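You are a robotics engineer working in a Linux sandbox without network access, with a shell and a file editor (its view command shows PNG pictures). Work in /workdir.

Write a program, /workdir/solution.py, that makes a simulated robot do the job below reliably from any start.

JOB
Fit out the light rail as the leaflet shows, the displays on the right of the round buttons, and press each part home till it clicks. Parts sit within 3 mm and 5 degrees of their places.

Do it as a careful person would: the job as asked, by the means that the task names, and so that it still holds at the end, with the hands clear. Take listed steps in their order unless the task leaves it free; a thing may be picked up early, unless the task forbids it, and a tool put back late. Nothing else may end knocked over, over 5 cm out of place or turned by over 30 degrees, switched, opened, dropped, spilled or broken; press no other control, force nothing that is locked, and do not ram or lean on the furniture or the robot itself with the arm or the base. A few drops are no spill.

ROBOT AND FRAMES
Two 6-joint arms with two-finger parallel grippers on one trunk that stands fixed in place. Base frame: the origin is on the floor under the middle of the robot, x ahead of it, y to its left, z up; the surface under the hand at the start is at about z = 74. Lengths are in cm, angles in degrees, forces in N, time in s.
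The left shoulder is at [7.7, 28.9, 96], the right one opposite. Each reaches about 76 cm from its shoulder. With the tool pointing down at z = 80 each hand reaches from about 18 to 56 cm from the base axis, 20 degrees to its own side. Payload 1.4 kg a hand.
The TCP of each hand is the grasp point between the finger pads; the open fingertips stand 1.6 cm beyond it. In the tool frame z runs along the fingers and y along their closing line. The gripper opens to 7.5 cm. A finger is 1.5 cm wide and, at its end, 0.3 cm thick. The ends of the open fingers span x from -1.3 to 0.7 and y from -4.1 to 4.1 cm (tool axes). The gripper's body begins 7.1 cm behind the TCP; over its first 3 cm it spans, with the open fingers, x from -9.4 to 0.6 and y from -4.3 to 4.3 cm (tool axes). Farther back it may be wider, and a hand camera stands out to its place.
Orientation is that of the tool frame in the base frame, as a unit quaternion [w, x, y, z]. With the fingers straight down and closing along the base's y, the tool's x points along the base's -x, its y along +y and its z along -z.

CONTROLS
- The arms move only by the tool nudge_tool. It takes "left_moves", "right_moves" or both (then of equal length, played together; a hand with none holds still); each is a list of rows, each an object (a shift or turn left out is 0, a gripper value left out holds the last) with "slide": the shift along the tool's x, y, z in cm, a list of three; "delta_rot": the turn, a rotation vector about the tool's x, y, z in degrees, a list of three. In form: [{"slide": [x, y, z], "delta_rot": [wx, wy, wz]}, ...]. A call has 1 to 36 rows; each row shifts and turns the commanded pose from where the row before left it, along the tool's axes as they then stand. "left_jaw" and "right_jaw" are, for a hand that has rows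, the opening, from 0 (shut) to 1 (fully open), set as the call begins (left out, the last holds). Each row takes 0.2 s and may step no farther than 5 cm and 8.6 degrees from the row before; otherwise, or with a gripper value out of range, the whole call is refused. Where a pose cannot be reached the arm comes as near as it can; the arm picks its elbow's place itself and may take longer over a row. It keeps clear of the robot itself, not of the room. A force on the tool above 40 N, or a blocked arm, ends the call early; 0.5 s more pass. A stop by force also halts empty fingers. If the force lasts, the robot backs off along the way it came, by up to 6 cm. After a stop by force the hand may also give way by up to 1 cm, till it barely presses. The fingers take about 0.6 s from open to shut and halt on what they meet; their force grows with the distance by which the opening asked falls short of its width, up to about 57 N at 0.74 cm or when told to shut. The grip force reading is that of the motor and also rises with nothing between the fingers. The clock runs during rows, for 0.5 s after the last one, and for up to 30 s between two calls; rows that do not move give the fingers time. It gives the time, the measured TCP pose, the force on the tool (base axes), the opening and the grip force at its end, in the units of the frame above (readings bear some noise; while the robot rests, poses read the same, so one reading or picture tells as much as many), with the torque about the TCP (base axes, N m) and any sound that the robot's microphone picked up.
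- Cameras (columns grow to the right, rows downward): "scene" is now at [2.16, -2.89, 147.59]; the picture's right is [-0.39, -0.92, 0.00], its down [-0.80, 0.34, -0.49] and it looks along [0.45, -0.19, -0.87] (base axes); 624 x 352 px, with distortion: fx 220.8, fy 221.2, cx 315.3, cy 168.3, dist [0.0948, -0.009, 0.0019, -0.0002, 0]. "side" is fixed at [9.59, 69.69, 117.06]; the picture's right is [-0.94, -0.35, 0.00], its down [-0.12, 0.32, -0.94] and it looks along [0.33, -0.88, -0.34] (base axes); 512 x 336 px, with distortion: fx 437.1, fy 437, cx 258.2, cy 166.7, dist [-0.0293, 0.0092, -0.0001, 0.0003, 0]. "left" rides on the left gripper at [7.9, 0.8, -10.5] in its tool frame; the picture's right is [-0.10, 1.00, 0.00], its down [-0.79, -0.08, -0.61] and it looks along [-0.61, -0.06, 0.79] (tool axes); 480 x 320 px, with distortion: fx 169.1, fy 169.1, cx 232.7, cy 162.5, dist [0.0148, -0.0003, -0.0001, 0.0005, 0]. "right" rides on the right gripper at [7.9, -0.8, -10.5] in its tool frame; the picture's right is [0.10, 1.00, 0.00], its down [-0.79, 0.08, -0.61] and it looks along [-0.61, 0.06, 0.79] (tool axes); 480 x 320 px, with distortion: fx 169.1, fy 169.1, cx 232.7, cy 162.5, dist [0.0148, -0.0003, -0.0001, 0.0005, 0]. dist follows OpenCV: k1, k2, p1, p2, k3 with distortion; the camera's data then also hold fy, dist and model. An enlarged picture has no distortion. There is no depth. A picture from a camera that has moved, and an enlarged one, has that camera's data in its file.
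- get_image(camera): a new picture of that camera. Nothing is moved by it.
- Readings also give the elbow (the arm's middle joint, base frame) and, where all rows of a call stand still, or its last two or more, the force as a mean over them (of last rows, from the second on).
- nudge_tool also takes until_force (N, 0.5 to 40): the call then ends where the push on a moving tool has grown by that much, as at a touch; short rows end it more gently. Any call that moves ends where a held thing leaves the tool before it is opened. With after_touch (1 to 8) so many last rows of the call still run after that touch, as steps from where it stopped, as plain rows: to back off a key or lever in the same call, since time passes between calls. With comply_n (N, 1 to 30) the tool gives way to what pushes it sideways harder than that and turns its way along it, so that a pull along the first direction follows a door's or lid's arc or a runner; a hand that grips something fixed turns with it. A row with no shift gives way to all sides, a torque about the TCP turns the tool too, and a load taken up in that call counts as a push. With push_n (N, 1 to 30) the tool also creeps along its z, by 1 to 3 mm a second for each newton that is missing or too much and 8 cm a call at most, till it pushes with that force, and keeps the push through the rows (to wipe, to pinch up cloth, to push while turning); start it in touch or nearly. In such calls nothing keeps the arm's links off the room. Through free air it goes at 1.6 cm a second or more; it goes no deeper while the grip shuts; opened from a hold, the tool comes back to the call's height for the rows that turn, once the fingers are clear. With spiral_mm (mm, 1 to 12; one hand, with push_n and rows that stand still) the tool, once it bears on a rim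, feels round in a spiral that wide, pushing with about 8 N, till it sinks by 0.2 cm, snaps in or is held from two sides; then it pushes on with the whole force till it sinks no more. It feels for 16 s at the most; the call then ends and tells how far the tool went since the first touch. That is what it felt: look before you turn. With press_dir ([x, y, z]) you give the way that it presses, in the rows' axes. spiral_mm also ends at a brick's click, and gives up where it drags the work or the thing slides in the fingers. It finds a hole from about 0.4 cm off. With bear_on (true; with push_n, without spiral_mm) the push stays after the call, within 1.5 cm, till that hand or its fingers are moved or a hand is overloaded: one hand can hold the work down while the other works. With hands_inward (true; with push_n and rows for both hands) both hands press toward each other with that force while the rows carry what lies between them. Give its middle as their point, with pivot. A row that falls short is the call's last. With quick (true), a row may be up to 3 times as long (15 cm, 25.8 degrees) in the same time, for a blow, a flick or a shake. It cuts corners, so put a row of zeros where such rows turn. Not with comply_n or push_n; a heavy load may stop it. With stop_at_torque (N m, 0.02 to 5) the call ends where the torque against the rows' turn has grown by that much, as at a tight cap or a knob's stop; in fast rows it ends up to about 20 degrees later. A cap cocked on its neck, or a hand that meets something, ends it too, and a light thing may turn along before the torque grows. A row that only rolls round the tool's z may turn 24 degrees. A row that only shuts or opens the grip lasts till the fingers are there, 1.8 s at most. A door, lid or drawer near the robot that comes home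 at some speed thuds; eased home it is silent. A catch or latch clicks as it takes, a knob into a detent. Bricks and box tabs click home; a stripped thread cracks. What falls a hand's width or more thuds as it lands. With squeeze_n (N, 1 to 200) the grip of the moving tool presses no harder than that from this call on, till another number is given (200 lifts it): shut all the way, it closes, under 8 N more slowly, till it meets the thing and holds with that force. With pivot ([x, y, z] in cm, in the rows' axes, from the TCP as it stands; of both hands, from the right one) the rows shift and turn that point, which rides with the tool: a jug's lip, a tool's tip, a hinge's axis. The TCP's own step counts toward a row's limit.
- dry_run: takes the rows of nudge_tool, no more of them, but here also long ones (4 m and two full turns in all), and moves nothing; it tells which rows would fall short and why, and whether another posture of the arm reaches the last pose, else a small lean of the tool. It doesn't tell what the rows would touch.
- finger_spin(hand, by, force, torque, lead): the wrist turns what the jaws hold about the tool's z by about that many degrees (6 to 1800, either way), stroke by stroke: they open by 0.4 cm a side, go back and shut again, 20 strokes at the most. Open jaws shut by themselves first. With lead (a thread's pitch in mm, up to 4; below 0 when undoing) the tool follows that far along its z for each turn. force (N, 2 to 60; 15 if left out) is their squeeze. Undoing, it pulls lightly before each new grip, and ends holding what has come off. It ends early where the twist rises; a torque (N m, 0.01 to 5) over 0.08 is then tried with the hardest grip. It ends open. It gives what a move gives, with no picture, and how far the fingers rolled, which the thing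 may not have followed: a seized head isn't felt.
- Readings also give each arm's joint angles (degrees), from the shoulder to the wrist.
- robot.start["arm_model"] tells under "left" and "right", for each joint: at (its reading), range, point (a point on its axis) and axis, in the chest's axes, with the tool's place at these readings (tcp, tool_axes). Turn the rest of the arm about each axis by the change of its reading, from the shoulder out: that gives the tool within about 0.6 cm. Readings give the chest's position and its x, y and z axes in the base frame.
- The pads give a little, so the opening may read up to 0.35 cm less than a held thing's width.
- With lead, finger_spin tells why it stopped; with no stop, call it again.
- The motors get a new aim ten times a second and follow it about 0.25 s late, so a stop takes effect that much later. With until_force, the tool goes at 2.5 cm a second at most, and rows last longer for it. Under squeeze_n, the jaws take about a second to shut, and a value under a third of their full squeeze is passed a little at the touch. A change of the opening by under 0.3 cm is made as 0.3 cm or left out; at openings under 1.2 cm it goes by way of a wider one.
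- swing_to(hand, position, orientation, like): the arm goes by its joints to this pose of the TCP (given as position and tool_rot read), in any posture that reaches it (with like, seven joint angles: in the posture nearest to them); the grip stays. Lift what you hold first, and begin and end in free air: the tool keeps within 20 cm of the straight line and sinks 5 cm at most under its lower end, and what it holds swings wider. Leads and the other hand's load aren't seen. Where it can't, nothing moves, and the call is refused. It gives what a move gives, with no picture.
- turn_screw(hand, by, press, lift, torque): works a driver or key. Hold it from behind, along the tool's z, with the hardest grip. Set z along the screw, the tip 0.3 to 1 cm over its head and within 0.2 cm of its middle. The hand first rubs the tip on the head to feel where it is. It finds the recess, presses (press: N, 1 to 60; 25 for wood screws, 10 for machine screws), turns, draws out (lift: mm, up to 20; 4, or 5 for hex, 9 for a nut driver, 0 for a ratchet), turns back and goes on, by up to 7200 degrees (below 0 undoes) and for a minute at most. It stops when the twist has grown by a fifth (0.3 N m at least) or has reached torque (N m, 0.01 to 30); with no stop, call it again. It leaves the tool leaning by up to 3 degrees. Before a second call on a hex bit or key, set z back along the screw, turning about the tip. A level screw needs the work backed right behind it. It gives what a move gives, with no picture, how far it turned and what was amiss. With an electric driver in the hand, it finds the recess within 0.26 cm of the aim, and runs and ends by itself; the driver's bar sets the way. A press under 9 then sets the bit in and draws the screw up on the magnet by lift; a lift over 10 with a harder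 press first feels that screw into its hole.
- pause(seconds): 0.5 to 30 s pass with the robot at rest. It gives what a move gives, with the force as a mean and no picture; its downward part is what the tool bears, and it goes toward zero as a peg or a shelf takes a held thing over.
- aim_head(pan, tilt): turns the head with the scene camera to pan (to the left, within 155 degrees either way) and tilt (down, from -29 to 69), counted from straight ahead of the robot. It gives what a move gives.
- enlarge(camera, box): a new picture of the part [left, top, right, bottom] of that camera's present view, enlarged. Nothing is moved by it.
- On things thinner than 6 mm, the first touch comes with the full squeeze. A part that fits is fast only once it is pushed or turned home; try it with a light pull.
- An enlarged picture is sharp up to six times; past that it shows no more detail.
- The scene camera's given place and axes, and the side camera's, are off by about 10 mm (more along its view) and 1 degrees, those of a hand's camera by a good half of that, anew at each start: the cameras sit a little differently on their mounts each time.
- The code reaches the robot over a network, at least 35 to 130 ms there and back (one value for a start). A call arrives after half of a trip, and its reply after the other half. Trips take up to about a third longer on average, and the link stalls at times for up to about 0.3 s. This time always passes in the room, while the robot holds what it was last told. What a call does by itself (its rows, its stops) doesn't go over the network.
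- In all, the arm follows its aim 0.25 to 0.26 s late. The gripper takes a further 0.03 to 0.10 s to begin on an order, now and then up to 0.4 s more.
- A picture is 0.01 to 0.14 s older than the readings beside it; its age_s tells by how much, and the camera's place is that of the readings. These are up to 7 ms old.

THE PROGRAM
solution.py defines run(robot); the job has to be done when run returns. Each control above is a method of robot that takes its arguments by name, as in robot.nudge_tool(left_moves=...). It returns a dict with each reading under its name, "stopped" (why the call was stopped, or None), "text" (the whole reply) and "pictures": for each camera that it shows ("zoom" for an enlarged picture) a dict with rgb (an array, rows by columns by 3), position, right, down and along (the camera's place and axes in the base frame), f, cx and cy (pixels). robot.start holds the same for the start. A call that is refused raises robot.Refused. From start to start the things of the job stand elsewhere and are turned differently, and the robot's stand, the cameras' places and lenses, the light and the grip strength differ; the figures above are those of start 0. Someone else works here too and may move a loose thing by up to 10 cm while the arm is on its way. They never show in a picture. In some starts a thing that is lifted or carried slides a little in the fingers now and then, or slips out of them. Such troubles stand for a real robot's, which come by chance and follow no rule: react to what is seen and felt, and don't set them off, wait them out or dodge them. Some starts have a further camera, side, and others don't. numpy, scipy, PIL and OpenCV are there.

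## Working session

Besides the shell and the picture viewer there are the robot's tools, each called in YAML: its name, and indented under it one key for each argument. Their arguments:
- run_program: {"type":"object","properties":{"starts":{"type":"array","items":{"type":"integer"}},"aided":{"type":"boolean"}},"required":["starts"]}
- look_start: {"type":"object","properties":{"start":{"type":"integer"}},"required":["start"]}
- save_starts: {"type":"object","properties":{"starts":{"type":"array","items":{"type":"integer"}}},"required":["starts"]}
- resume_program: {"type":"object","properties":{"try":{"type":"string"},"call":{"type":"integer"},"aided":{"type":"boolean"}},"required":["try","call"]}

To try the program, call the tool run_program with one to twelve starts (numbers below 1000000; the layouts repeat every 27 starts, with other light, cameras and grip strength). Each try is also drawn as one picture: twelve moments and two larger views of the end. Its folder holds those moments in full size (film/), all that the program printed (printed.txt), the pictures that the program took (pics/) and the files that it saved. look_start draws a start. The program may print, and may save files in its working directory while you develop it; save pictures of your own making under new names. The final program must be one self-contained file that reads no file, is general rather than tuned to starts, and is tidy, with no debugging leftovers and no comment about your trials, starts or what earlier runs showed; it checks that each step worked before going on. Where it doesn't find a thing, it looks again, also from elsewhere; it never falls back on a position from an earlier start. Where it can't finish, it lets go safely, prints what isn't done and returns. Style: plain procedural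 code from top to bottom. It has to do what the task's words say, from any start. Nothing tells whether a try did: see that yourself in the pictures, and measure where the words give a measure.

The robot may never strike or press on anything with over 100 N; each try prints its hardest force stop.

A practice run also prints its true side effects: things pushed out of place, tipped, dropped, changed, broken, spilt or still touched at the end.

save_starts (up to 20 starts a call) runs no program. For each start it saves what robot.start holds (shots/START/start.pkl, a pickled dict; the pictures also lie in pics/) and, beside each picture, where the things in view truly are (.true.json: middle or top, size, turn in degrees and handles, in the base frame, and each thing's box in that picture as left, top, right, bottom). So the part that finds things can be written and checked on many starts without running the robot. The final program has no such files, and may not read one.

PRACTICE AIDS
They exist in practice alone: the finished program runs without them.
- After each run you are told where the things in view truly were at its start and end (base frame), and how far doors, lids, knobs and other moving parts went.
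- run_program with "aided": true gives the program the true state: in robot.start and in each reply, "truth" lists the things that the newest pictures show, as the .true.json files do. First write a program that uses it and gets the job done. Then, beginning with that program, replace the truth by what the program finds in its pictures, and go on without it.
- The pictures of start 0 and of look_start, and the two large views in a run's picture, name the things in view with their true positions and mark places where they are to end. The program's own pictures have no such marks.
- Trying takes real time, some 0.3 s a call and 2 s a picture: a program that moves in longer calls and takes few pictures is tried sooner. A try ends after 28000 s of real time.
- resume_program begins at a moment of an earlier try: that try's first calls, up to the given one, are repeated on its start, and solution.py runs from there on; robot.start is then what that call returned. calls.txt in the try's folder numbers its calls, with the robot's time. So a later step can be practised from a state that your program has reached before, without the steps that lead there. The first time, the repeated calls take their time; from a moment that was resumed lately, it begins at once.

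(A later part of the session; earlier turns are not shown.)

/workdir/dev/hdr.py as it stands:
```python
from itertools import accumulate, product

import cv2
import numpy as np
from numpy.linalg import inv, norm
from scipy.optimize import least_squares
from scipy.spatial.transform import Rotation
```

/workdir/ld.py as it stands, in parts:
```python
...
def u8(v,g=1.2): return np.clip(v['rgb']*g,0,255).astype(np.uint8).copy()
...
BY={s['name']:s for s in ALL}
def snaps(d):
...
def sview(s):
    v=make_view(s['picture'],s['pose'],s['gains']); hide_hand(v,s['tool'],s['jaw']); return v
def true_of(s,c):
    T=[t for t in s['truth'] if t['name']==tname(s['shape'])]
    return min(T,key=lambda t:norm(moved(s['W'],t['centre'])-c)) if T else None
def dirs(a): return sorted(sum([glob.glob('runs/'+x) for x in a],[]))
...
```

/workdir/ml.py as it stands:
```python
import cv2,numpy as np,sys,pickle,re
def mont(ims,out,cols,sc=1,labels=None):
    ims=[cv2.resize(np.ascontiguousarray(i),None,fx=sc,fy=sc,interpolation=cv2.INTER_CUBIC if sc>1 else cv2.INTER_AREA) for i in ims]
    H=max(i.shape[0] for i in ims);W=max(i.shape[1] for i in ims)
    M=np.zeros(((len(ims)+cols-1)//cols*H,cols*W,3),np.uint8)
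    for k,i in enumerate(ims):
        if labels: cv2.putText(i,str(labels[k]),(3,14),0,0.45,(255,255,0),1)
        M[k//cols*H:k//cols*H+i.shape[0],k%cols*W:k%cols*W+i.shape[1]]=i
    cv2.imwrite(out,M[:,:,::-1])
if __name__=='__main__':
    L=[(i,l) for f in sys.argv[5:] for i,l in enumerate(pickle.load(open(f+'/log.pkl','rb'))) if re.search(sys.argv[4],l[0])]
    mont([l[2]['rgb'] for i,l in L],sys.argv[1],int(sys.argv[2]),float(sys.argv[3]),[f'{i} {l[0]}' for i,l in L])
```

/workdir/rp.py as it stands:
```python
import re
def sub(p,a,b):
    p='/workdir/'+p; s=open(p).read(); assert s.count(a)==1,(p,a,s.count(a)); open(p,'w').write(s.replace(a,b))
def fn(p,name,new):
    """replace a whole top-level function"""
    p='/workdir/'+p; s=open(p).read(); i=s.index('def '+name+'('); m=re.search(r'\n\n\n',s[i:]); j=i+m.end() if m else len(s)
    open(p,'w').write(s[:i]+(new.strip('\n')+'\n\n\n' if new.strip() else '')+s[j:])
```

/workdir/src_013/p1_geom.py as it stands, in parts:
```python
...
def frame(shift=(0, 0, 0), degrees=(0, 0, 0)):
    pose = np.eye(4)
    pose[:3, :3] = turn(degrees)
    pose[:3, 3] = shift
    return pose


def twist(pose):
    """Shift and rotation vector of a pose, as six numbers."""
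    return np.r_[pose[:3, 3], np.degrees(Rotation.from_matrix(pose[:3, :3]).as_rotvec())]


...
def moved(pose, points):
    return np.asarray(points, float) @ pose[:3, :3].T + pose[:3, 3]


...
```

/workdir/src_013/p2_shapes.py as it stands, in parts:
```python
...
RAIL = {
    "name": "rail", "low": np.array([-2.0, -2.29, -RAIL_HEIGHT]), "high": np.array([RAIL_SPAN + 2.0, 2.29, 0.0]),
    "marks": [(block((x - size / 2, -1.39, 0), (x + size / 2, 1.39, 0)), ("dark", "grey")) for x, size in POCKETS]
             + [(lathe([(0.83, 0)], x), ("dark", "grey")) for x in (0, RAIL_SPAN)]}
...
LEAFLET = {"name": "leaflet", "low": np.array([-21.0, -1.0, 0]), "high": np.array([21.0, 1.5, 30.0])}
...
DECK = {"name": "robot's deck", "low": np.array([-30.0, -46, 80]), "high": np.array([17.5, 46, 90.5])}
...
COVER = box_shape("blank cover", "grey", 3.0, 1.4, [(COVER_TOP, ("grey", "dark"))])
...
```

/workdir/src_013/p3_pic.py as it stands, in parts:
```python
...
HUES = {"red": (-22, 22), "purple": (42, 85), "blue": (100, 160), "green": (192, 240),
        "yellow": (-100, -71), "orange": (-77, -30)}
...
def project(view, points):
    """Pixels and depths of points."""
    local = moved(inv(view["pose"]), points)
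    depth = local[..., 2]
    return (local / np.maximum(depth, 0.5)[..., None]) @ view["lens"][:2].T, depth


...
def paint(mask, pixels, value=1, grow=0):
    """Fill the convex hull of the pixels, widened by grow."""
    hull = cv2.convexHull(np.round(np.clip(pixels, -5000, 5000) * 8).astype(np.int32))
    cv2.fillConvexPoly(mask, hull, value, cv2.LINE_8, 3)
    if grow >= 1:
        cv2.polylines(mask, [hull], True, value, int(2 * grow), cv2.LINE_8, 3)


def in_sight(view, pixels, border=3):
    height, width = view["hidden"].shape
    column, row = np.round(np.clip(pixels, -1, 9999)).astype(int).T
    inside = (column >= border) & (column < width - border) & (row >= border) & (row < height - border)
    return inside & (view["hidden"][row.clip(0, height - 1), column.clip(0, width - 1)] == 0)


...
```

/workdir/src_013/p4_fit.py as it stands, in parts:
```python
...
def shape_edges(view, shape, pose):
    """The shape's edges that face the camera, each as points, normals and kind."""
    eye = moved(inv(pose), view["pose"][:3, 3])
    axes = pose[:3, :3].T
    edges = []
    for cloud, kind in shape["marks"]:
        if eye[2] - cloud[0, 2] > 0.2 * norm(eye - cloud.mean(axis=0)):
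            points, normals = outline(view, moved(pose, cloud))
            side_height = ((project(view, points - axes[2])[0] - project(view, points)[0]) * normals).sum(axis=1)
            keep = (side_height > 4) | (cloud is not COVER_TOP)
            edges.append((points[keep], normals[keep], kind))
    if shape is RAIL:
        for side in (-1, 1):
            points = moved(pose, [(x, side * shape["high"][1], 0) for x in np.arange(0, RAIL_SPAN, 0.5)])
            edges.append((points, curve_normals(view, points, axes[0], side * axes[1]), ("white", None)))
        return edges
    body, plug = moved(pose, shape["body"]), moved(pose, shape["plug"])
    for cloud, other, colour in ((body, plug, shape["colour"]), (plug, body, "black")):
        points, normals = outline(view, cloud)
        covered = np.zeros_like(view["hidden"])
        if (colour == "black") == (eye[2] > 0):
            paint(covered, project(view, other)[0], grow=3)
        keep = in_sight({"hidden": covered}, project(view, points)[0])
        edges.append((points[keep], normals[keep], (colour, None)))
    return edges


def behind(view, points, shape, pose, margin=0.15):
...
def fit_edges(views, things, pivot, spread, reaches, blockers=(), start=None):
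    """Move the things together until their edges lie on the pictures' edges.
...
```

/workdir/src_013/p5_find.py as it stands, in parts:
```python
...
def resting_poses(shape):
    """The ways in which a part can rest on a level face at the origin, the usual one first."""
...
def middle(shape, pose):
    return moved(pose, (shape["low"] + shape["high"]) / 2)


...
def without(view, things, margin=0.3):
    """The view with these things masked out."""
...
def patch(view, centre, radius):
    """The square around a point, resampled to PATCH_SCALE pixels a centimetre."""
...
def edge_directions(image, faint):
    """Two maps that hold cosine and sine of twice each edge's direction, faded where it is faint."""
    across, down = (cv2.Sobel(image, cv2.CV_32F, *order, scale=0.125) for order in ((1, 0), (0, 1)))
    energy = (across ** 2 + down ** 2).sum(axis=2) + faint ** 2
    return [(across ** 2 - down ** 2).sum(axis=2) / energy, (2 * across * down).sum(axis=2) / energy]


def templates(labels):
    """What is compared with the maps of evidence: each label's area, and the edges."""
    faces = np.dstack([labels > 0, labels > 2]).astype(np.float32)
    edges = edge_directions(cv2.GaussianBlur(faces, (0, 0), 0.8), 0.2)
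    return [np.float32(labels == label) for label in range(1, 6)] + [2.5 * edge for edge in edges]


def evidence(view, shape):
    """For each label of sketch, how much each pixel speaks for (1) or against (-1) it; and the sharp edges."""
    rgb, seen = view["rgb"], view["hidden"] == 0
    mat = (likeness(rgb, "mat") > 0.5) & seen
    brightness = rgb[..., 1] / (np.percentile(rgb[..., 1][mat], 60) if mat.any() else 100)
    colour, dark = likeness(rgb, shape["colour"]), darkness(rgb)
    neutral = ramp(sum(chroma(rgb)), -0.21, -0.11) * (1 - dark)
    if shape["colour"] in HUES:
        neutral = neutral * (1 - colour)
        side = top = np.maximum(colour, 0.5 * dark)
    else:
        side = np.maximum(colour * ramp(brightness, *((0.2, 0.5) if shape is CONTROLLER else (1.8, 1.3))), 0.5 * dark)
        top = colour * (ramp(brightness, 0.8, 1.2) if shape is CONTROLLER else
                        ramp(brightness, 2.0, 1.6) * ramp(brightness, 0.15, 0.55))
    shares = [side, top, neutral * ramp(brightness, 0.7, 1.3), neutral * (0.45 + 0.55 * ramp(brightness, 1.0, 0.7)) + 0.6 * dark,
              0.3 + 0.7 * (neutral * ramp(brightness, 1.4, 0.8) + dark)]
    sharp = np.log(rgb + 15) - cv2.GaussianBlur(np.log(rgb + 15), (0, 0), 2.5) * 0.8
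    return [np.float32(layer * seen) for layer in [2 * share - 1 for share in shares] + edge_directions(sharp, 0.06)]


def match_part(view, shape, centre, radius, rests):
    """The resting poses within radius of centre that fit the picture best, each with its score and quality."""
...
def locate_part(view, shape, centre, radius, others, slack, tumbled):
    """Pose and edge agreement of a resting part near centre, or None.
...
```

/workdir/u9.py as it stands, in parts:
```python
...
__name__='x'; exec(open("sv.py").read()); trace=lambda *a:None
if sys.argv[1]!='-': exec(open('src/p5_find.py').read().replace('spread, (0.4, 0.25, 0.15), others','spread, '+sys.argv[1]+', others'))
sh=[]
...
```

View /workdir/v/a.png

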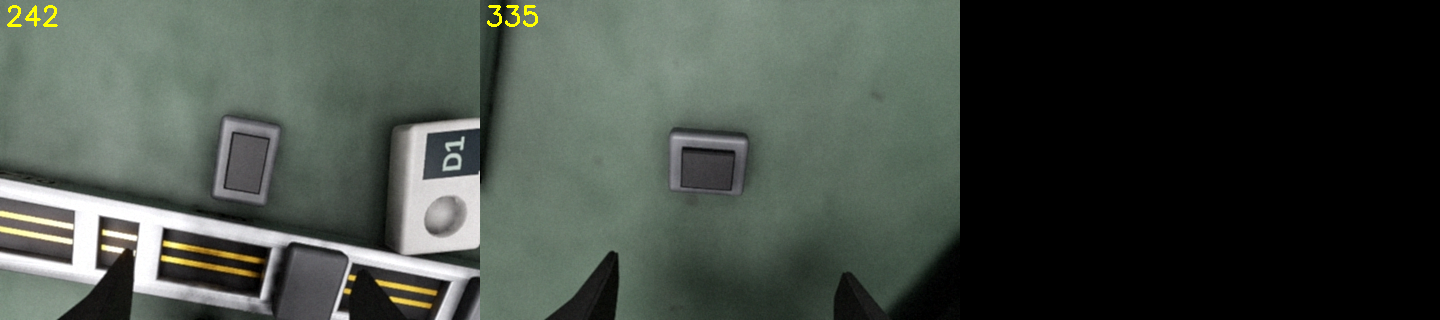

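```bash
cd /workdir && cat > ub.py <<'E'
exec(open("ld.py").read())
for d,idx in (('runs/013_start22',(242,290,335)),):
    S,L=snaps(d)
    for s in S:
        if s['i'] in idx:
            v=sview(s); shape=s['shape']; c=middle(shape,s['part']); others=s['others']
            masked=without(patch(v,c,10),others); found=match_part(masked,shape,c,3,resting_poses(shape))
            for m in found:
                rough=middle(shape,m['pose'])
                f=fit_edges([v],[(shape,m['pose'])],frame(rough),np.array([.5,.5,.4,.6,.6,8]),(0.7,0.4,0.25,0.15),others)
                print(s['i'],twist(m['pose']).round(0),round(m['pose'][2,2],2),round(m['score']),round(m['quality'],2),round(f['share'],2),f['count'])
E
OMP_NUM_THREADS=1 python ub.py; cat src/p3_pic.py
```

```text
242 [ 38. -26.  75. 120. 134.   0.] -1.0 1240 0.82 0.57 50
242 [ 38. -26.  75.   0.   0.  96.] 1.0 1141 0.8 0.7 38
242 [ 38. -27.  75. -41.  37.  89.] 0.66 1005 0.79 0.27 21
242 [ 38. -26.  75.  36.  40. -78.] 0.66 995 0.82 0.55 44
242 [ 38. -27.  75.  35.  38.  90.] 0.69 980 0.78 0.32 22
290 [ 38. -27.  75. 134. 120.   0.] -1.0 1191 0.83 0.53 45
290 [ 38. -27.  75.   0.   0.  84.] 1.0 1129 0.82 0.64 34
290 [ 38. -27.  75. -36.  40.  78.] 0.66 991 0.81 0.36 29
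290 [ 39. -26.  75.  41.  37. -89.] 0.66 972 0.83 0.56 44
290 [ 39. -27.  75.  35. -38. -90.] 0.69 965 0.84 0.58 37
335 [ 31.  -0.  75. 106. 146.   0.] -1.0 1074 0.83 0.53 46
335 [ 31.  -0.  75.  31.  42. -67.] 0.66 813 0.76 0.45 31
335 [ 30.  -1.  75.  28.  48. 112.] 0.69 800 0.7 0.38 29
335 [ 31.  -1.  75.   0.   0. 108.] 1.0 782 0.55 0.87 60
335 [ 31.  -1.  75. -46.  33. 100.] 0.66 779 0.62 0.4 31
# ---------------------------------------------------------------- pictures and colours

HUES = {"red": (-22, 22), "purple": (42, 85), "blue": (100, 160), "green": (192, 240),
        "yellow": (-100, -71), "orange": (-77, -30)}
MAT_CHROMA = np.array([-0.16, -0.14])
QUARTER_TURN = np.array([[0, -1], [1, 0]])


def chroma(rgb):
    level = np.log(rgb + 4)
    return level[..., 0] - level[..., 1], level[..., 2] - level[..., 1]


def white_balance(mat_pixels):
    """Channel gains that give these pixels of the mat their known tint."""
    red, blue = chroma(mat_pixels.astype(np.float32))
    gains = np.exp(MAT_CHROMA - [np.median(red), np.median(blue)])
    return np.array([gains[0], 1, gains[1]], np.float32)


def likeness(rgb, colour):
    """How much each white-balanced pixel looks like the colour, from 0 to 1."""
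    red, blue = chroma(rgb)
    lit = ramp(rgb.max(axis=-1), 12, 26)
    if colour in HUES:
        low, high = HUES[colour]
        off = np.abs(wrapped(np.degrees(np.arctan2(blue, red)) - (low + high) / 2))
        weak, strong = (0.36, 0.52) if colour == "green" else (0.2, 0.4)
        without_glare = np.hypot(red, blue) * (1 + 0.45 * ramp(rgb.max(axis=-1), 140, 190))
        return lit * ramp(off, (high - low) / 2 + 3, (high - low) / 2 - 3) * ramp(without_glare, weak, strong)
    if colour == "mat":
        return ramp(np.hypot(red - MAT_CHROMA[0], blue - MAT_CHROMA[1]), 0.14, 0.08)
    neutral = ramp(red + blue, -0.21, -0.11) * ramp(np.hypot(red, blue), 0.32, 0.2)
    return neutral * (ramp(rgb.max(axis=-1), 75, 45) if colour == "black" else lit)


def camera_pose(picture):
    pose = frame(picture["position"])
    axes = np.array([picture["right"], picture["down"], picture["along"]], float).T
    pose[:3, :3] = Rotation.from_matrix(axes).as_matrix()
    return pose


def make_view(picture, pose, gains):
    """An undistorted, white-balanced picture with its lens matrix and its camera's pose."""
    lens = np.array([[picture["f"], 0, picture["cx"]], [0, picture.get("fy", picture["f"]), picture["cy"]], [0, 0, 1.0]])
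    lens[:2, 2] -= 0.5
    rgb = np.ascontiguousarray(picture["rgb"]).astype(np.float32)
    filled = np.ones(rgb.shape[:2], np.uint8)
    if picture.get("dist") is not None:
        rgb, filled = (cv2.undistort(image, lens, np.array(picture["dist"], float)) for image in (rgb, filled))
    return {"rgb": cv2.GaussianBlur(rgb, (0, 0), 0.7) * gains, "lens": lens, "pose": pose,
            "hidden": cv2.dilate(1 - filled, np.ones((5, 5), np.uint8))}


def project(view, points):
    """Pixels and depths of points."""
    local = moved(inv(view["pose"]), points)
    depth = local[..., 2]
    return (local / np.maximum(depth, 0.5)[..., None]) @ view["lens"][:2].T, depth


def rays(view, pixels):
    pixels = np.asarray(pixels, float)
    ones = np.ones(pixels.shape[:-1] + (1,))
    return np.concatenate([pixels, ones], axis=-1) @ inv(view["lens"]).T @ view["pose"][:3, :3].T


def on_level(view, pixels, z):
    """Where the pixels' rays meet the horizontal plane at z."""
    ways, eye = rays(view, pixels), view["pose"][:3, 3]
    return eye + ways * ((z - eye[2]) / np.minimum(ways[..., 2], -1e-3))[..., None]


def sample(image, pixels):
    """Interpolated values of an image at a two-dimensional array of pixels."""
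    return cv2.remap(image, pixels.astype(np.float32), None, cv2.INTER_LINEAR, borderMode=cv2.BORDER_REPLICATE)


def paint(mask, pixels, value=1, grow=0):
    """Fill the convex hull of the pixels, widened by grow."""
    hull = cv2.convexHull(np.round(np.clip(pixels, -5000, 5000) * 8).astype(np.int32))
    cv2.fillConvexPoly(mask, hull, value, cv2.LINE_8, 3)
    if grow >= 1:
        cv2.polylines(mask, [hull], True, value, int(2 * grow), cv2.LINE_8, 3)


def in_sight(view, pixels, border=3):
    height, width = view["hidden"].shape
    column, row = np.round(np.clip(pixels, -1, 9999)).astype(int).T
    inside = (column >= border) & (column < width - border) & (row >= border) & (row < height - border)
    return inside & (view["hidden"][row.clip(0, height - 1), column.clip(0, width - 1)] == 0)


def outline(view, cloud, spacing=5.0):
    """Evenly spaced points on a convex cloud's silhouette, and their outward normals in the picture."""
    pixels, depth = project(view, cloud)
    ring = cv2.convexHull(pixels.astype(np.float32), returnPoints=False).ravel()
    if depth.min() < 2 or len(ring) < 3:
        return np.zeros((0, 3)), np.zeros((0, 2))
    ahead = np.roll(ring, -1)
    sides = pixels[ahead] - pixels[ring]
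    lengths = norm(sides, axis=1) + 1e-9
    ends = np.cumsum(lengths)
    count = int(np.clip(ends[-1] / spacing, 12, 160))
    along = (np.arange(count) + 0.5) * ends[-1] / count
    side = np.searchsorted(ends, along)
    left = ((ends[side] - along) / lengths[side])[:, None]
    normals = sides[side] @ QUARTER_TURN / lengths[side, None]
    return left * cloud[ring[side]] + (1 - left) * cloud[ahead[side]], normals


def darkness(rgb):
    return ramp(rgb.max(axis=-1), 36, 20)


def find_edges(view, pixels, normals, kind, reach):
    """Offset along each normal of the likeliest edge of this kind, its strength, and whether the spot is lit.

    A kind is the colour inside and the colour outside the edge; None stands for any other.
    Only sharp steps count, so that shading and soft shadows are passed over.
    """
    offsets = np.arange(-reach - 6, reach + 7)
    lines = pixels[:, None] + offsets[None, :, None] * normals[:, None]
    across = (normals @ QUARTER_TURN)[:, None]
    rgb = sum(sample(view["rgb"], lines + k * across) for k in (-2, -1, 0, 1, 2)) / 5
    lit = rgb[:, np.abs(offsets) <= 3].max(axis=(1, 2)) > 50
    inner, outer = (rgb[:, 2:-8] + rgb[:, 3:-7]) / 2, (rgb[:, 7:-3] + rgb[:, 8:-2]) / 2
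    slope = rgb[:, 2:] - rgb[:, :-2]
    level = slope.mean(axis=2)
    size = np.hypot(level, 2.5 * norm(slope - level[..., None], axis=2))
    step = np.maximum(size[:, 4:-4] - 0.8 * np.minimum(size[:, :-8], size[:, 8:]), 0)
    contrast = outer[..., 1] / (inner[..., 1] + 2)
    if kind[0] == "dark":
        score = np.maximum(level[:, 4:-4], 0) * likeness(outer, "grey") * ramp(outer[..., 2] / (inner[..., 2] + 4), 1.1, 1.6)
    elif kind[1] == "dark":
        score = np.maximum(-level[:, 4:-4], 0) * likeness(inner, "grey")
    elif kind[0] is None:
        score = step * np.maximum(likeness(outer, kind[1]) - likeness(inner, kind[1]), 0)
    else:
        inside, outside = np.maximum(likeness(inner, kind[0]), darkness(inner)), likeness(outer, kind[0])
        if kind[0] not in HUES:
            outside = 0.8 * outside * ramp(contrast, 2.0, 1.2)
        score = step * inside * (1 - np.maximum(outside, 0.6 * darkness(outer) * (contrast < 1)))
    offsets = offsets[5:-5]
    best = np.argmax((score * np.exp(-0.5 * (offsets / reach) ** 2))[:, 1:-1], axis=1) + 1
    before, peak, after = (size[np.arange(len(best)), best + 4 + k] for k in (-1, 0, 1))
    shift = np.clip(0.5 * (before - after) / np.minimum(before - 2 * peak + after, -1e-6), -1, 1)
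    return offsets[best] + shift, ramp(score[np.arange(len(best)), best], 2, 9), lit
```

```bash
cd /workdir && cat > uc.py <<'E'
# cover tilt classification on all inspect pictures, treated as tumbled
exec(open("ld.py").read())
import os
F='v/covers.pkl'
if not os.path.exists(F):
    C=[]
    for d in dirs(['009_*','010_*','011_*','012_*','013_*']):
        if not os.path.exists(d+'/snap.pkl'): continue
        try: S,L=snaps(d)
        except Exception as e: print(d,e); continue
        for s in S:
            if s['by'] in('seek','inspect') and not s['wide'] and s['name']=='blank cover':
                c=middle(COVER,s['part']); t=true_of(s,c)
                if t is None or norm((moved(s['W'],t['centre'])-c)[:2])>3: continue
                C.append(dict(v=sview(s),c=c,others=[(o[0]['name'],o[1]) for o in s['others']],tilt=t['tilt'],id=(s['d'],s['i']),z=t['centre'][2]))
    pickle.dump(C,open(F,'wb'))
C=pickle.load(open(F,'rb')); N={**BY,'rail':RAIL,'leaflet':LEAFLET,"robot's deck":DECK}
print(len(C),sorted(round(c['tilt']) for c in C if c['tilt']>5))
bad=0
for c in C[::int(sys.argv[1])]+[c for c in C if c['tilt']>5]*(int(sys.argv[1])>1):
    m=locate_part(c['v'],COVER,c['c'],3,[(N[n],p) for n,p in c['others']],.4,True)
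    t=None if m is None else np.degrees(np.arccos(m['pose'][2,2]))
    if m is None or abs(t-c['tilt'])>15: bad+=1; print(c['id'],c['tilt'],c['z'],t and round(t),m and (round(m['quality'],2),round(m['share'],2)))
print('bad',bad)
E
ls runs | tr '\n' ' '; time OMP_NUM_THREADS=1 python uc.py 1
```

```text
003_start0 004_start0 005_start0 005_start10 005_start16 005_start2 006_start1 006_start23 006_start4 006_start7 007_start11 007_start12 007_start3 007_start5 007_start6 007_start7 007_start8 007_start9 008_start5 008_start9 009_start3 009_start5 009_start6 009_start9 010_start11 010_start13 010_start17 010_start21 010_start3 010_start7 010_start8 010_start9 011_start7 012_start1 012_start14 012_start15 012_start18 012_start19 012_start4 013_start20 013_start22 013_start23 013_start24 013_start25 013_start26 267 [15, 15, 15, 15, 49, 49, 49, 49, 49, 49, 49, 49, 49, 49, 49, 49, 49, 49, 49, 49, 49, 49, 49, 49, 55, 90, 90, 90, 90, 90, 90, 90, 90, 90, 90, 90, 90, 90, 90, 90, 90, 90, 90, 90, 90, 90, 90, 90, 90, 90, 90, 90, 90, 90, 90, 90, 90, 90, 90, 180, 180, 180, 180, 180, 180, 180, 180, 180, 180, 180, 180, 180, 180, 180, 180, 180, 180, 180, 180, 180, 180, 180, 180, 180, 180, 180, 180, 180, 180, 180, 180, 180, 180, 180, 180, 180, 180, 180, 180, 180, 180, 180, 180, 180, 180, 180, 180, 180, 180, 180, 180, 180, 180, 180, 180, 180, 180, 180, 180, 180, 180, 180, 180, 180, 180, 180, 180, 180, 180]
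('012_start14', 278) 180 75.1 None None
('012_start14', 338) 180 75.1 None None
('012_start14', 772) 180 75.1 None None
('012_start14', 808) 180 75.1 0 (np.float64(0.49), np.float64(0.87))
('012_start14', 832) 15 77.2 None None
('012_start14', 835) 15 77.2 None None
('012_start14', 847) 15 77.2 None None
('012_start14', 850) 15 77.2 None None
('012_start14', 875) 0 76.7 None None
('012_start14', 878) 0 76.7 None None
('012_start14', 962) 180 75.1 49 (np.float64(0.2), np.float64(0.77))
('012_start14', 992) 90 77.5 None None
('012_start14', 995) 90 77.5 None None
('012_start14', 1007) 90 77.5 None None
('012_start14', 1010) 90 77.5 None None
('012_start14', 1141) 90 77.5 None None
('012_start14', 1144) 90 77.5 None None
('012_start14', 1156) 90 77.5 None None
('012_start14', 1159) 90 77.5 None None
('012_start14', 1508) 180 75.1 None None
('012_start14', 1511) 180 75.1 90 (np.float64(0.2), np.float64(0.67))
('012_start14', 1755) 180 75.1 49 (np.float64(0.49), np.float64(0.65))
('012_start15', 890) 0 76.7 None None
('012_start15', 893) 0 76.7 None None
('012_start15', 905) 0 76.7 None None
('012_start15', 908) 0 76.7 None None
('012_start15', 1796) 180 75.1 0 (np.float64(0.6), np.float64(0.95))
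('012_start4', 131) 180 75.1 0 (np.float64(0.67), np.float64(0.93))
('013_start22', 242) 180 75.1 0 (np.float64(0.8), np.float64(0.7))
('013_start22', 290) 180 75.1 0 (np.float64(0.82), np.float64(0.64))
('013_start26', 205) 180 75.1 0 (np.float64(0.7), np.float64(0.72))
bad 31
real	5m4.296s
user	4m59.951s
sys	0m2.843s
```

```bash
cd /workdir && cat > ud.py <<'E'
exec(open("ld.py").read())
C=pickle.load(open('v/covers.pkl','rb')); N={**BY,'rail':RAIL,'leaflet':LEAFLET,"robot's deck":DECK}
ids=[('012_start14',i) for i in (278,338,772,808,962,1508,1511,1755)]+[('012_start15',1796),('012_start4',131),('013_start26',205),('013_start22',290)]
ims=[]
for c in C:
    if c['id'] in ids:
        im=u8(c['v']); cv2.putText(im,str(c['id'][1]),(5,25),0,.9,(255,255,0),2); ims.append(im)
mont(ims,'v/a.png',4,.8)
E
python ud.py
```

```text
(no output)
```

View /workdir/v/a.png

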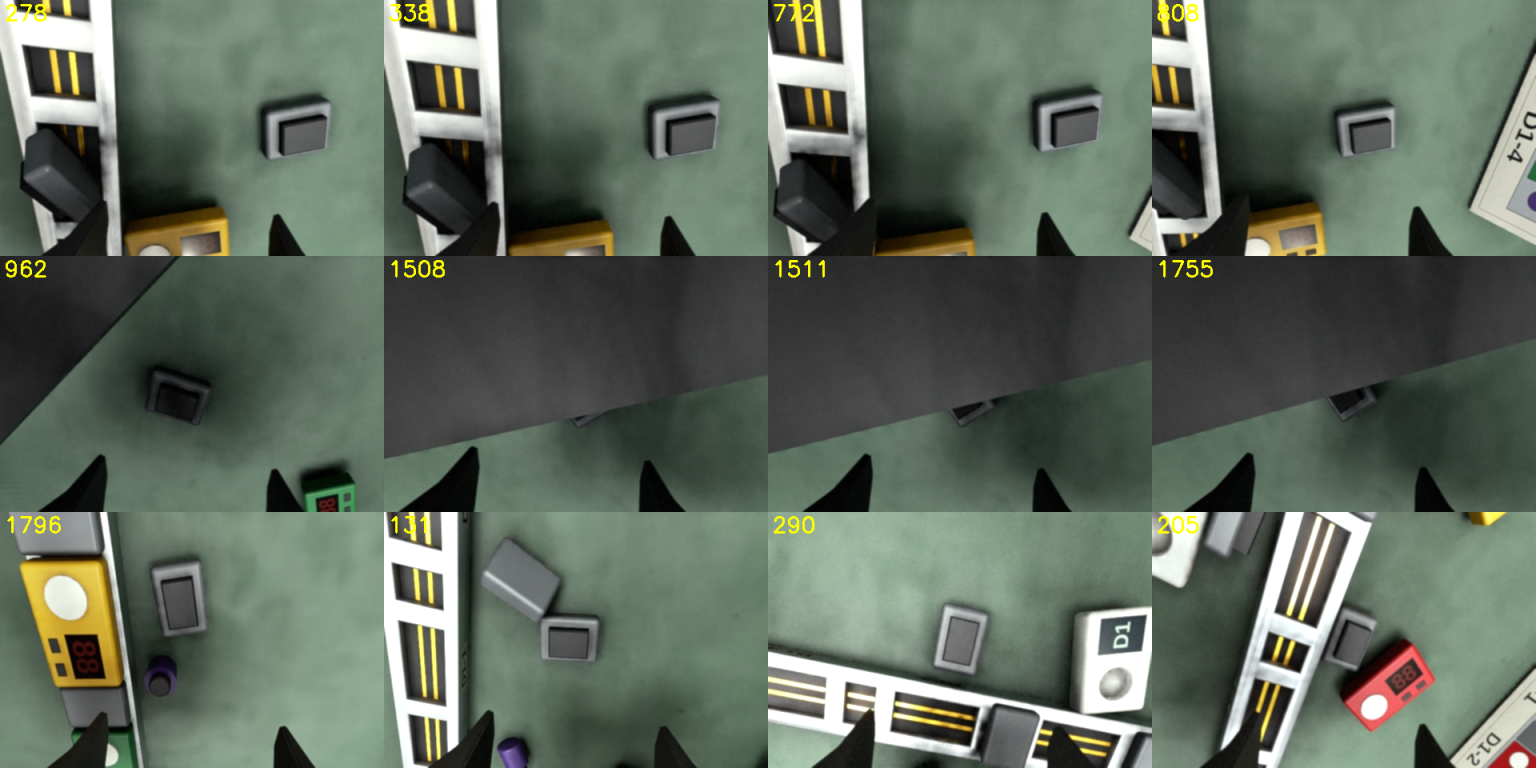

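```bash
cd /workdir && python - <<'E'
from rp import *
sub('src/p4_fit.py','''        covered = np.zeros_like(view["hidden"])
        if (colour == "black") == (eye[2] > 0):
            paint(covered, project(view, other)[0], grow=3)
        keep = in_sight({"hidden": covered}, project(view, points)[0])
        edges.append((points[keep], normals[keep], (colour, None)))
''','''        covered = np.zeros_like(view["hidden"])
        paint(covered, project(view, other)[0], grow=3)
        apart = in_sight({"hidden": covered}, project(view, points)[0])
        edges.append((points[apart], normals[apart], (colour, None)))
        if (cloud is body) == (eye[2] > 0):
            on_body = (None, shape["colour"]) if shape["colour"] in HUES else ("dark", "grey")
            edges.append((points[~apart], normals[~apart], (colour, None) if cloud is body else on_body))
''')
E
cat > ue.py <<'E'
exec(open("ld.py").read())
C=pickle.load(open('v/covers.pkl','rb')); N={**BY,'rail':RAIL,'leaflet':LEAFLET,"robot's deck":DECK}
k=int(sys.argv[1]); R=[]
for c in [c for c in C if c['z']<76.3][k::2]:
    v=c['v']; shape=COVER; others=[(N[n],p) for n,p in c['others']]; centre=c['c']
    masked=without(patch(v,centre,10),others); found=match_part(masked,shape,centre,3,resting_poses(shape))
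    if found and norm(middle(shape, found[0]["pose"]) - centre) > 0.07 * norm(v["pose"][:3, 3] - centre):
        found = match_part(masked, shape, middle(shape, found[0]["pose"]), 1, resting_poses(shape))
    r=[]
    for m in found:
        f=fit_edges([v],[(shape,m['pose'])],frame(middle(shape,m['pose'])),np.array([.5,.5,.4,.6,.6,8]),(0.7,0.4,0.25,0.15),others)
        r.append((round(np.degrees(np.arccos(m['pose'][2,2]))),round(m['score']),round(m['quality'],2),round(f['share'],2),f['count']))
    R.append((c['id'],c['tilt'],r))
pickle.dump(R,open(f'v/ue{k}.pkl','wb'))
E
cat > uf.py <<'E'
import pickle,numpy as np
R=pickle.load(open('v/ue0.pkl','rb'))+pickle.load(open('v/ue1.pkl','rb')); M={}
for id,t,r in R:
    r=[x for x in r if x[2]>.15 and x[3]>.4]; sc=lambda x:x[1]*(.2+x[3])
    g=max([sc(x) for x in r if abs(x[0]-t)<15],default=0); b=max([sc(x) for x in r if abs(x[0]-t)>=15],default=1)
    M.setdefault(t,[]).append(min(g/b,3))
    if g/b<1.15: print(id,t,[tuple(map(float,x)) for x in sorted(r,key=sc)[::-1][:2]])
for t in M: print(t,len(M[t]),np.percentile(M[t],[0,10,50]).round(2))
E
export OMP_NUM_THREADS=1; time (python ue.py 0 & python ue.py 1; wait); python uf.py
```

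```text
/workdir/ue.py:12: RuntimeWarning: invalid value encountered in arccos
  r.append((round(np.degrees(np.arccos(m['pose'][2,2]))),round(m['score']),round(m['quality'],2),round(f['share'],2),f['count']))
Traceback (most recent call last):
  File "/workdir/ue.py", line 12, in <module>
    r.append((round(np.degrees(np.arccos(m['pose'][2,2]))),round(m['score']),round(m['quality'],2),round(f['share'],2),f['count']))
              ~~~~~^^^^^^^^^^^^^^^^^^^^^^^^^^^^^^^^^^^^^^^
ValueError: cannot convert float NaN to integer
/workdir/ue.py:12: RuntimeWarning: invalid value encountered in arccos
  r.append((round(np.degrees(np.arccos(m['pose'][2,2]))),round(m['score']),round(m['quality'],2),round(f['share'],2),f['count']))
Traceback (most recent call last):
  File "/workdir/ue.py", line 12, in <module>
    r.append((round(np.degrees(np.arccos(m['pose'][2,2]))),round(m['score']),round(m['quality'],2),round(f['share'],2),f['count']))
              ~~~~~^^^^^^^^^^^^^^^^^^^^^^^^^^^^^^^^^^^^^^^
ValueError: cannot convert float NaN to integer

real	0m2.265s
user	0m2.556s
sys	0m1.507s
Traceback (most recent call last):
  File "/workdir/uf.py", line 2, in <module>
    R=pickle.load(open('v/ue0.pkl','rb'))+pickle.load(open('v/ue1.pkl','rb')); M={}
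                  ~~~~^^^^^^^^^^^^^^^^^^
FileNotFoundError: [Errno 2] No such file or directory: 'v/ue0.pkl'
```

```bash
cd /workdir && sed -i "s/np.arccos(m\['pose'\]\[2,2\])/np.arccos(m['pose'][2,2].clip(-1,1))/" ue.py && grep -n "arccos\|arcsin" src/*.py; export OMP_NUM_THREADS=1; time (python ue.py 0 & python ue.py 1; wait); python uf.py
```

```text
src/p6_arm.py:40:    yaw, roll = -np.arcsin(aside[..., 2].clip(-1, 1)), np.arctan2(aside[..., 0], aside[..., 1])
src/p6_arm.py:44:    bend = np.arccos((np.clip(stretch, 2, LONGEST_STRETCH) ** 2 - UPPER_ARM ** 2 - FOREARM ** 2) / (2 * UPPER_ARM * FOREARM))
src/pb_plan.py:35:    tilt = np.degrees(np.arccos(np.clip(-tools[..., 2, 2], -1, 1)))
('009_start3', 361) 90 []
('010_start8', 96) 0 [(0.0, 968.0, 0.76, 0.62, 31.0), (180.0, 948.0, 0.82, 0.54, 44.0)]
('012_start14', 338) 180 []
('012_start14', 772) 180 []
('012_start14', 1508) 180 []
('012_start14', 1514) 180 [(180.0, 440.0, 0.47, 0.46, 28.0), (180.0, 423.0, 0.37, 0.47, 33.0)]
('012_start14', 1752) 180 [(180.0, 215.0, 0.27, 0.65, 25.0), (90.0, 205.0, 0.18, 0.65, 19.0)]
('012_start15', 983) 180 [(180.0, 1241.0, 0.81, 0.67, 63.0), (0.0, 961.0, 0.57, 0.79, 46.0)]
('012_start15', 1194) 180 [(180.0, 1190.0, 0.75, 0.76, 65.0), (0.0, 1021.0, 0.63, 0.82, 55.0)]
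('012_start15', 1408) 180 [(180.0, 1221.0, 0.8, 0.68, 63.0), (0.0, 962.0, 0.56, 0.78, 46.0)]
('012_start15', 1491) 180 [(0.0, 1024.0, 0.67, 0.78, 51.0), (180.0, 1176.0, 0.82, 0.65, 55.0)]
('012_start4', 140) 49 [(49.0, 977.0, 0.92, 0.84, 58.0), (0.0, 1157.0, 0.89, 0.64, 44.0)]
('013_start20', 166) 90 [(90.0, 623.0, 0.55, 0.55, 38.0), (49.0, 646.0, 0.67, 0.51, 28.0)]
('013_start22', 242) 180 [(0.0, 1141.0, 0.8, 0.7, 38.0), (180.0, 1240.0, 0.82, 0.54, 47.0)]
('013_start26', 284) 49 [(49.0, 872.0, 0.91, 0.95, 62.0), (0.0, 1014.0, 0.9, 0.67, 44.0)]
('013_start26', 376) 49 [(49.0, 888.0, 0.92, 0.95, 61.0), (0.0, 1022.0, 0.88, 0.67, 43.0)]
('009_start3', 311) 49 [(49.0, 946.0, 0.79, 0.86, 59.0), (0.0, 1099.0, 0.73, 0.63, 43.0)]
('010_start8', 94) 0 [(0.0, 975.0, 0.76, 0.56, 28.0), (180.0, 950.0, 0.82, 0.55, 45.0)]
('012_start14', 158) 180 [(180.0, 1020.0, 0.71, 0.63, 49.0), (0.0, 786.0, 0.47, 0.79, 53.0)]
('012_start14', 278) 180 []
('012_start14', 962) 180 [(49.0, 458.0, 0.2, 0.77, 35.0), (49.0, 402.0, 0.23, 0.72, 35.0)]
('012_start14', 1511) 180 [(90.0, 144.0, 0.2, 0.67, 18.0), (46.0, 153.0, 0.16, 0.56, 12.0)]
('012_start14', 1516) 180 [(180.0, 442.0, 0.38, 0.49, 34.0), (46.0, 447.0, 0.46, 0.43, 14.0)]
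('012_start14', 1755) 180 [(49.0, 328.0, 0.49, 0.63, 22.0), (180.0, 351.0, 0.48, 0.53, 26.0)]
('012_start15', 253) 0 [(0.0, 1041.0, 0.85, 0.57, 32.0), (46.0, 873.0, 0.82, 0.61, 36.0)]
('012_start15', 338) 0 [(0.0, 1080.0, 0.84, 0.63, 33.0), (46.0, 955.0, 0.89, 0.7, 44.0)]
('012_start15', 1796) 180 [(0.0, 1005.0, 0.6, 0.95, 55.0), (180.0, 1201.0, 0.79, 0.7, 67.0)]
('012_start4', 131) 180 [(0.0, 853.0, 0.67, 0.93, 53.0), (180.0, 1001.0, 0.81, 0.71, 55.0)]
('012_start4', 164) 180 [(180.0, 1106.0, 0.81, 0.64, 52.0), (0.0, 958.0, 0.69, 0.69, 35.0)]
('012_start4', 321) 180 [(180.0, 1285.0, 0.88, 0.72, 64.0), (0.0, 1123.0, 0.75, 0.83, 45.0)]
('013_start22', 290) 180 [(0.0, 1129.0, 0.82, 0.64, 34.0), (180.0, 1191.0, 0.83, 0.48, 41.0)]
('013_start24', 229) 49 [(49.0, 879.0, 0.9, 0.95, 62.0), (0.0, 987.0, 0.84, 0.78, 39.0)]
('013_start26', 205) 180 [(180.0, 821.0, 0.85, 0.57, 31.0), (0.0, 638.0, 0.7, 0.72, 33.0)]
('013_start26', 325) 90 [(90.0, 328.0, 0.57, 0.94, 24.0), (0.0, 396.0, 0.47, 0.66, 19.0)]
0 132 [1.04 1.35 1.66]
90 26 [0.   1.13 1.84]
49 20 [1.05 1.09 1.3 ]
180 70 [0.   0.89 1.29]
55 1 [1.69 1.69 1.69]
real	2m14.522s
user	4m21.240s
sys	0m1.720s
```

```bash
cd /workdir && python - <<'E'
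from rp import *
sub('src/p5_find.py','''    """What is compared with the maps of evidence: each label's area, and the edges."""
''','''    """What is compared with the maps of evidence: each label's area, the edges, and where there should be none."""
''')
sub('src/p5_find.py','''    return [np.float32(labels == label) for label in range(1, 6)] + [2.5 * edge for edge in edges]
''','''    areas = [np.float32(labels == label) for label in range(1, 6)]
    return areas + [2.5 * edge for edge in edges] + [-2.5 * cv2.erode(areas[1], np.ones((5, 5), np.uint8))]
''')
sub('src/p5_find.py','''    return [np.float32(layer * seen) for layer in [2 * share - 1 for share in shares] + edge_directions(sharp, 0.06)]
''','''    edges = edge_directions(sharp, 0.06)
    return [np.float32(layer * seen) for layer in [2 * share - 1 for share in shares] + edges + [np.hypot(*edges)]]
''')
E
export OMP_NUM_THREADS=1; time (python ue.py 0 & python ue.py 1; wait); python uf.py
```

```text
('009_start3', 48) 0 [(46.0, 967.0, 0.88, 0.5, 32.0), (180.0, 946.0, 0.83, 0.47, 40.0)]
('009_start3', 60) 0 [(180.0, 948.0, 0.87, 0.52, 44.0), (46.0, 942.0, 0.87, 0.52, 33.0)]
('009_start3', 251) 0 [(0.0, 690.0, 0.69, 0.69, 46.0), (49.0, 652.0, 0.59, 0.63, 30.0)]
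('009_start3', 361) 90 [(49.0, 393.0, 0.32, 0.41, 29.0)]
('009_start5', 129) 0 [(0.0, 859.0, 0.79, 0.8, 56.0), (49.0, 892.0, 0.76, 0.65, 52.0)]
('009_start9', 669) 0 [(49.0, 1056.0, 0.85, 0.67, 47.0), (0.0, 894.0, 0.92, 0.77, 40.0)]
('010_start11', 57) 0 [(46.0, 879.0, 0.76, 0.58, 30.0), (0.0, 721.0, 0.86, 0.74, 43.0)]
('010_start11', 131) 0 [(0.0, 546.0, 0.6, 0.86, 49.0), (46.0, 619.0, 0.45, 0.67, 38.0)]
('010_start11', 155) 0 [(49.0, 847.0, 0.78, 0.63, 42.0), (180.0, 910.0, 0.85, 0.57, 47.0)]
('010_start17', 106) 0 [(49.0, 849.0, 0.68, 0.5, 38.0), (49.0, 881.0, 0.8, 0.44, 29.0)]
('010_start7', 56) 0 [(49.0, 873.0, 0.72, 0.52, 36.0), (46.0, 879.0, 0.75, 0.51, 32.0)]
('010_start8', 56) 0 [(0.0, 790.0, 0.82, 0.77, 44.0), (46.0, 837.0, 0.7, 0.62, 40.0)]
('010_start8', 96) 0 [(46.0, 825.0, 0.8, 0.61, 39.0), (180.0, 905.0, 0.79, 0.53, 43.0)]
('012_start14', 98) 0 [(0.0, 711.0, 0.77, 0.6, 40.0), (49.0, 832.0, 0.74, 0.48, 33.0)]
('012_start14', 124) 0 [(49.0, 836.0, 0.78, 0.55, 31.0), (180.0, 750.0, 0.55, 0.53, 41.0)]
('012_start14', 338) 180 []
('012_start14', 772) 180 []
('012_start14', 1184) 0 [(49.0, 902.0, 0.83, 0.62, 33.0), (46.0, 763.0, 0.71, 0.57, 33.0)]
('012_start14', 1508) 180 []
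('012_start14', 1514) 180 [(180.0, 430.0, 0.47, 0.46, 28.0), (46.0, 441.0, 0.45, 0.42, 14.0)]
('012_start15', 181) 0 [(90.0, 664.0, 0.68, 0.51, 41.0)]
('012_start15', 288) 90 [(49.0, 521.0, 0.69, 0.65, 36.0), (90.0, 486.0, 0.84, 0.66, 37.0)]
('012_start15', 315) 0 [(49.0, 909.0, 0.84, 0.66, 42.0), (49.0, 883.0, 0.81, 0.47, 33.0)]
('012_start15', 1216) 180 [(180.0, 1115.0, 0.8, 0.62, 57.0), (46.0, 911.0, 0.7, 0.69, 37.0)]
('012_start15', 1408) 180 [(180.0, 1095.0, 0.8, 0.67, 62.0), (46.0, 911.0, 0.7, 0.75, 44.0)]
('012_start19', 623) 0 [(0.0, 768.0, 0.88, 0.68, 41.0), (49.0, 934.0, 0.8, 0.51, 40.0)]
('012_start4', 81) 0 [(49.0, 850.0, 0.77, 0.51, 29.0), (180.0, 880.0, 0.71, 0.45, 30.0)]
('012_start4', 259) 90 [(49.0, 325.0, 0.27, 0.51, 30.0), (90.0, 303.0, 0.27, 0.47, 28.0)]
('013_start20', 56) 0 [(46.0, 980.0, 0.84, 0.63, 46.0), (0.0, 803.0, 0.88, 0.74, 55.0)]
('013_start20', 166) 90 [(49.0, 646.0, 0.67, 0.51, 28.0), (49.0, 517.0, 0.71, 0.58, 32.0)]
('013_start22', 56) 0 [(46.0, 980.0, 0.85, 0.63, 41.0), (49.0, 1009.0, 0.86, 0.55, 44.0)]
('013_start22', 242) 180 [(180.0, 1107.0, 0.82, 0.54, 47.0), (49.0, 995.0, 0.82, 0.56, 45.0)]
('013_start22', 712) 90 [(90.0, 434.0, 0.38, 0.73, 48.0), (49.0, 492.0, 0.56, 0.62, 26.0)]
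('013_start23', 235) 0 [(46.0, 886.0, 0.86, 0.52, 31.0), (49.0, 860.0, 0.85, 0.46, 34.0)]
('013_start24', 56) 0 [(49.0, 853.0, 0.79, 0.63, 36.0), (49.0, 841.0, 0.76, 0.43, 30.0)]
('013_start24', 158) 0 []
('013_start24', 205) 0 [(49.0, 856.0, 0.82, 0.53, 29.0), (49.0, 838.0, 0.68, 0.5, 34.0)]
('013_start25', 56) 0 [(180.0, 966.0, 0.87, 0.42, 36.0), (49.0, 848.0, 0.74, 0.42, 28.0)]
('013_start26', 150) 90 [(49.0, 445.0, 0.48, 0.47, 32.0), (90.0, 357.0, 0.46, 0.6, 46.0)]
('009_start3', 54) 0 [(0.0, 844.0, 0.92, 0.8, 51.0), (46.0, 918.0, 0.8, 0.62, 39.0)]
('009_start3', 159) 0 [(49.0, 953.0, 0.78, 0.7, 54.0), (0.0, 794.0, 0.95, 0.88, 46.0)]
('009_start3', 325) 0 [(0.0, 717.0, 0.8, 0.7, 39.0), (49.0, 805.0, 0.73, 0.58, 39.0)]
('009_start5', 134) 0 [(0.0, 840.0, 0.79, 0.78, 55.0), (49.0, 874.0, 0.73, 0.62, 48.0)]
('009_start5', 203) 0 [(0.0, 892.0, 0.87, 0.76, 55.0), (49.0, 979.0, 0.88, 0.61, 46.0)]
('009_start6', 41) 0 [(180.0, 863.0, 0.79, 0.5, 42.0), (46.0, 835.0, 0.73, 0.52, 33.0)]
('010_start11', 95) 0 [(180.0, 931.0, 0.85, 0.59, 51.0), (49.0, 858.0, 0.72, 0.61, 45.0)]
('010_start13', 59) 0 [(180.0, 896.0, 0.77, 0.57, 49.0), (49.0, 890.0, 0.71, 0.49, 37.0)]
('010_start13', 112) 0 [(180.0, 820.0, 0.72, 0.57, 50.0), (46.0, 865.0, 0.77, 0.47, 31.0)]
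('010_start17', 136) 0 [(49.0, 870.0, 0.9, 0.68, 50.0), (180.0, 758.0, 0.66, 0.6, 56.0)]
('010_start3', 56) 0 [(0.0, 900.0, 0.86, 0.78, 51.0), (46.0, 951.0, 0.81, 0.62, 40.0)]
('010_start3', 509) 0 [(49.0, 909.0, 0.78, 0.6, 45.0), (49.0, 890.0, 0.79, 0.54, 35.0)]
('010_start7', 75) 0 [(46.0, 843.0, 0.75, 0.46, 29.0), (49.0, 855.0, 0.73, 0.44, 32.0)]
('010_start8', 94) 0 [(46.0, 837.0, 0.8, 0.59, 38.0), (180.0, 914.0, 0.82, 0.52, 43.0)]
('010_start9', 56) 0 [(0.0, 795.0, 0.82, 0.73, 42.0), (180.0, 816.0, 0.62, 0.59, 47.0)]
('012_start1', 78) 0 [(49.0, 911.0, 0.79, 0.49, 27.0), (46.0, 774.0, 0.67, 0.58, 35.0)]
('012_start14', 56) 0 [(49.0, 892.0, 0.78, 0.46, 28.0), (180.0, 749.0, 0.63, 0.48, 34.0)]
('012_start14', 100) 0 [(0.0, 715.0, 0.77, 0.62, 42.0), (46.0, 816.0, 0.73, 0.43, 30.0)]
('012_start14', 278) 180 []
('012_start14', 962) 180 [(49.0, 458.0, 0.2, 0.77, 35.0), (49.0, 402.0, 0.23, 0.72, 35.0)]
('012_start14', 981) 180 [(180.0, 353.0, 0.47, 0.54, 27.0), (46.0, 345.0, 0.43, 0.47, 13.0)]
('012_start14', 1193) 0 [(49.0, 886.0, 0.83, 0.55, 27.0), (46.0, 818.0, 0.66, 0.49, 33.0)]
('012_start14', 1511) 180 [(90.0, 144.0, 0.2, 0.67, 18.0), (46.0, 153.0, 0.16, 0.56, 12.0)]
('012_start14', 1516) 180 [(180.0, 436.0, 0.48, 0.46, 27.0), (180.0, 413.0, 0.38, 0.49, 34.0)]
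('012_start14', 1755) 180 [(49.0, 328.0, 0.49, 0.63, 22.0), (180.0, 341.0, 0.48, 0.53, 26.0)]
('012_start15', 253) 0 [(46.0, 873.0, 0.82, 0.61, 36.0), (49.0, 874.0, 0.8, 0.59, 38.0)]
('012_start15', 338) 0 [(46.0, 955.0, 0.89, 0.7, 44.0), (49.0, 926.0, 0.8, 0.44, 34.0)]
('012_start15', 1796) 180 [(180.0, 1112.0, 0.8, 0.69, 66.0), (46.0, 944.0, 0.75, 0.74, 49.0)]
('012_start18', 522) 0 [(49.0, 878.0, 0.78, 0.55, 29.0), (180.0, 899.0, 0.74, 0.46, 32.0)]
('012_start19', 66) 0 [(49.0, 947.0, 0.83, 0.42, 31.0), (180.0, 857.0, 0.7, 0.48, 45.0)]
('012_start19', 111) 0 [(0.0, 855.0, 0.84, 0.8, 59.0), (49.0, 918.0, 0.8, 0.64, 45.0)]
('012_start4', 257) 90 [(49.0, 330.0, 0.28, 0.52, 31.0), (90.0, 295.0, 0.26, 0.45, 26.0)]
('013_start20', 96) 0 [(46.0, 896.0, 0.82, 0.56, 34.0), (0.0, 771.0, 0.88, 0.67, 41.0)]
('013_start20', 142) 0 [(49.0, 878.0, 0.81, 0.59, 41.0), (180.0, 801.0, 0.63, 0.53, 47.0)]
('013_start20', 168) 90 [(49.0, 531.0, 0.73, 0.61, 35.0), (49.0, 656.0, 0.67, 0.45, 23.0)]
('013_start22', 102) 0 [(46.0, 877.0, 0.81, 0.56, 35.0), (180.0, 775.0, 0.66, 0.56, 46.0)]
('013_start22', 164) 90 [(49.0, 521.0, 0.53, 0.41, 22.0), (90.0, 405.0, 0.48, 0.54, 36.0)]
('013_start22', 290) 180 [(180.0, 1138.0, 0.83, 0.48, 41.0), (46.0, 965.0, 0.84, 0.58, 37.0)]
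('013_start22', 717) 90 [(49.0, 482.0, 0.56, 0.67, 28.0), (90.0, 455.0, 0.38, 0.72, 48.0)]
('013_start23', 56) 0 [(46.0, 746.0, 0.6, 0.56, 31.0), (49.0, 913.0, 0.81, 0.42, 26.0)]
('013_start23', 233) 0 [(46.0, 881.0, 0.85, 0.49, 29.0), (49.0, 857.0, 0.84, 0.46, 34.0)]
('013_start24', 101) 0 [(0.0, 1015.0, 0.91, 0.68, 34.0), (49.0, 1025.0, 0.91, 0.67, 42.0)]
('013_start25', 96) 0 [(49.0, 860.0, 0.81, 0.71, 29.0), (180.0, 900.0, 0.84, 0.6, 38.0)]
('013_start26', 57) 0 [(180.0, 898.0, 0.77, 0.6, 53.0), (46.0, 868.0, 0.75, 0.58, 38.0)]
('013_start26', 325) 90 [(49.0, 356.0, 0.53, 0.57, 23.0), (49.0, 329.0, 0.56, 0.47, 15.0)]
('013_start26', 358) 90 [(90.0, 352.0, 0.42, 0.7, 46.0), (49.0, 448.0, 0.42, 0.42, 25.0)]
0 132 [0.  0.  1.2]
90 26 [0.  0.  1.2]
49 20 [1.42 1.6  2.66]
180 70 [0.   1.01 1.31]
55 1 [3. 3. 3.]
real	2m21.168s
user	4m34.539s
sys	0m1.435s
```

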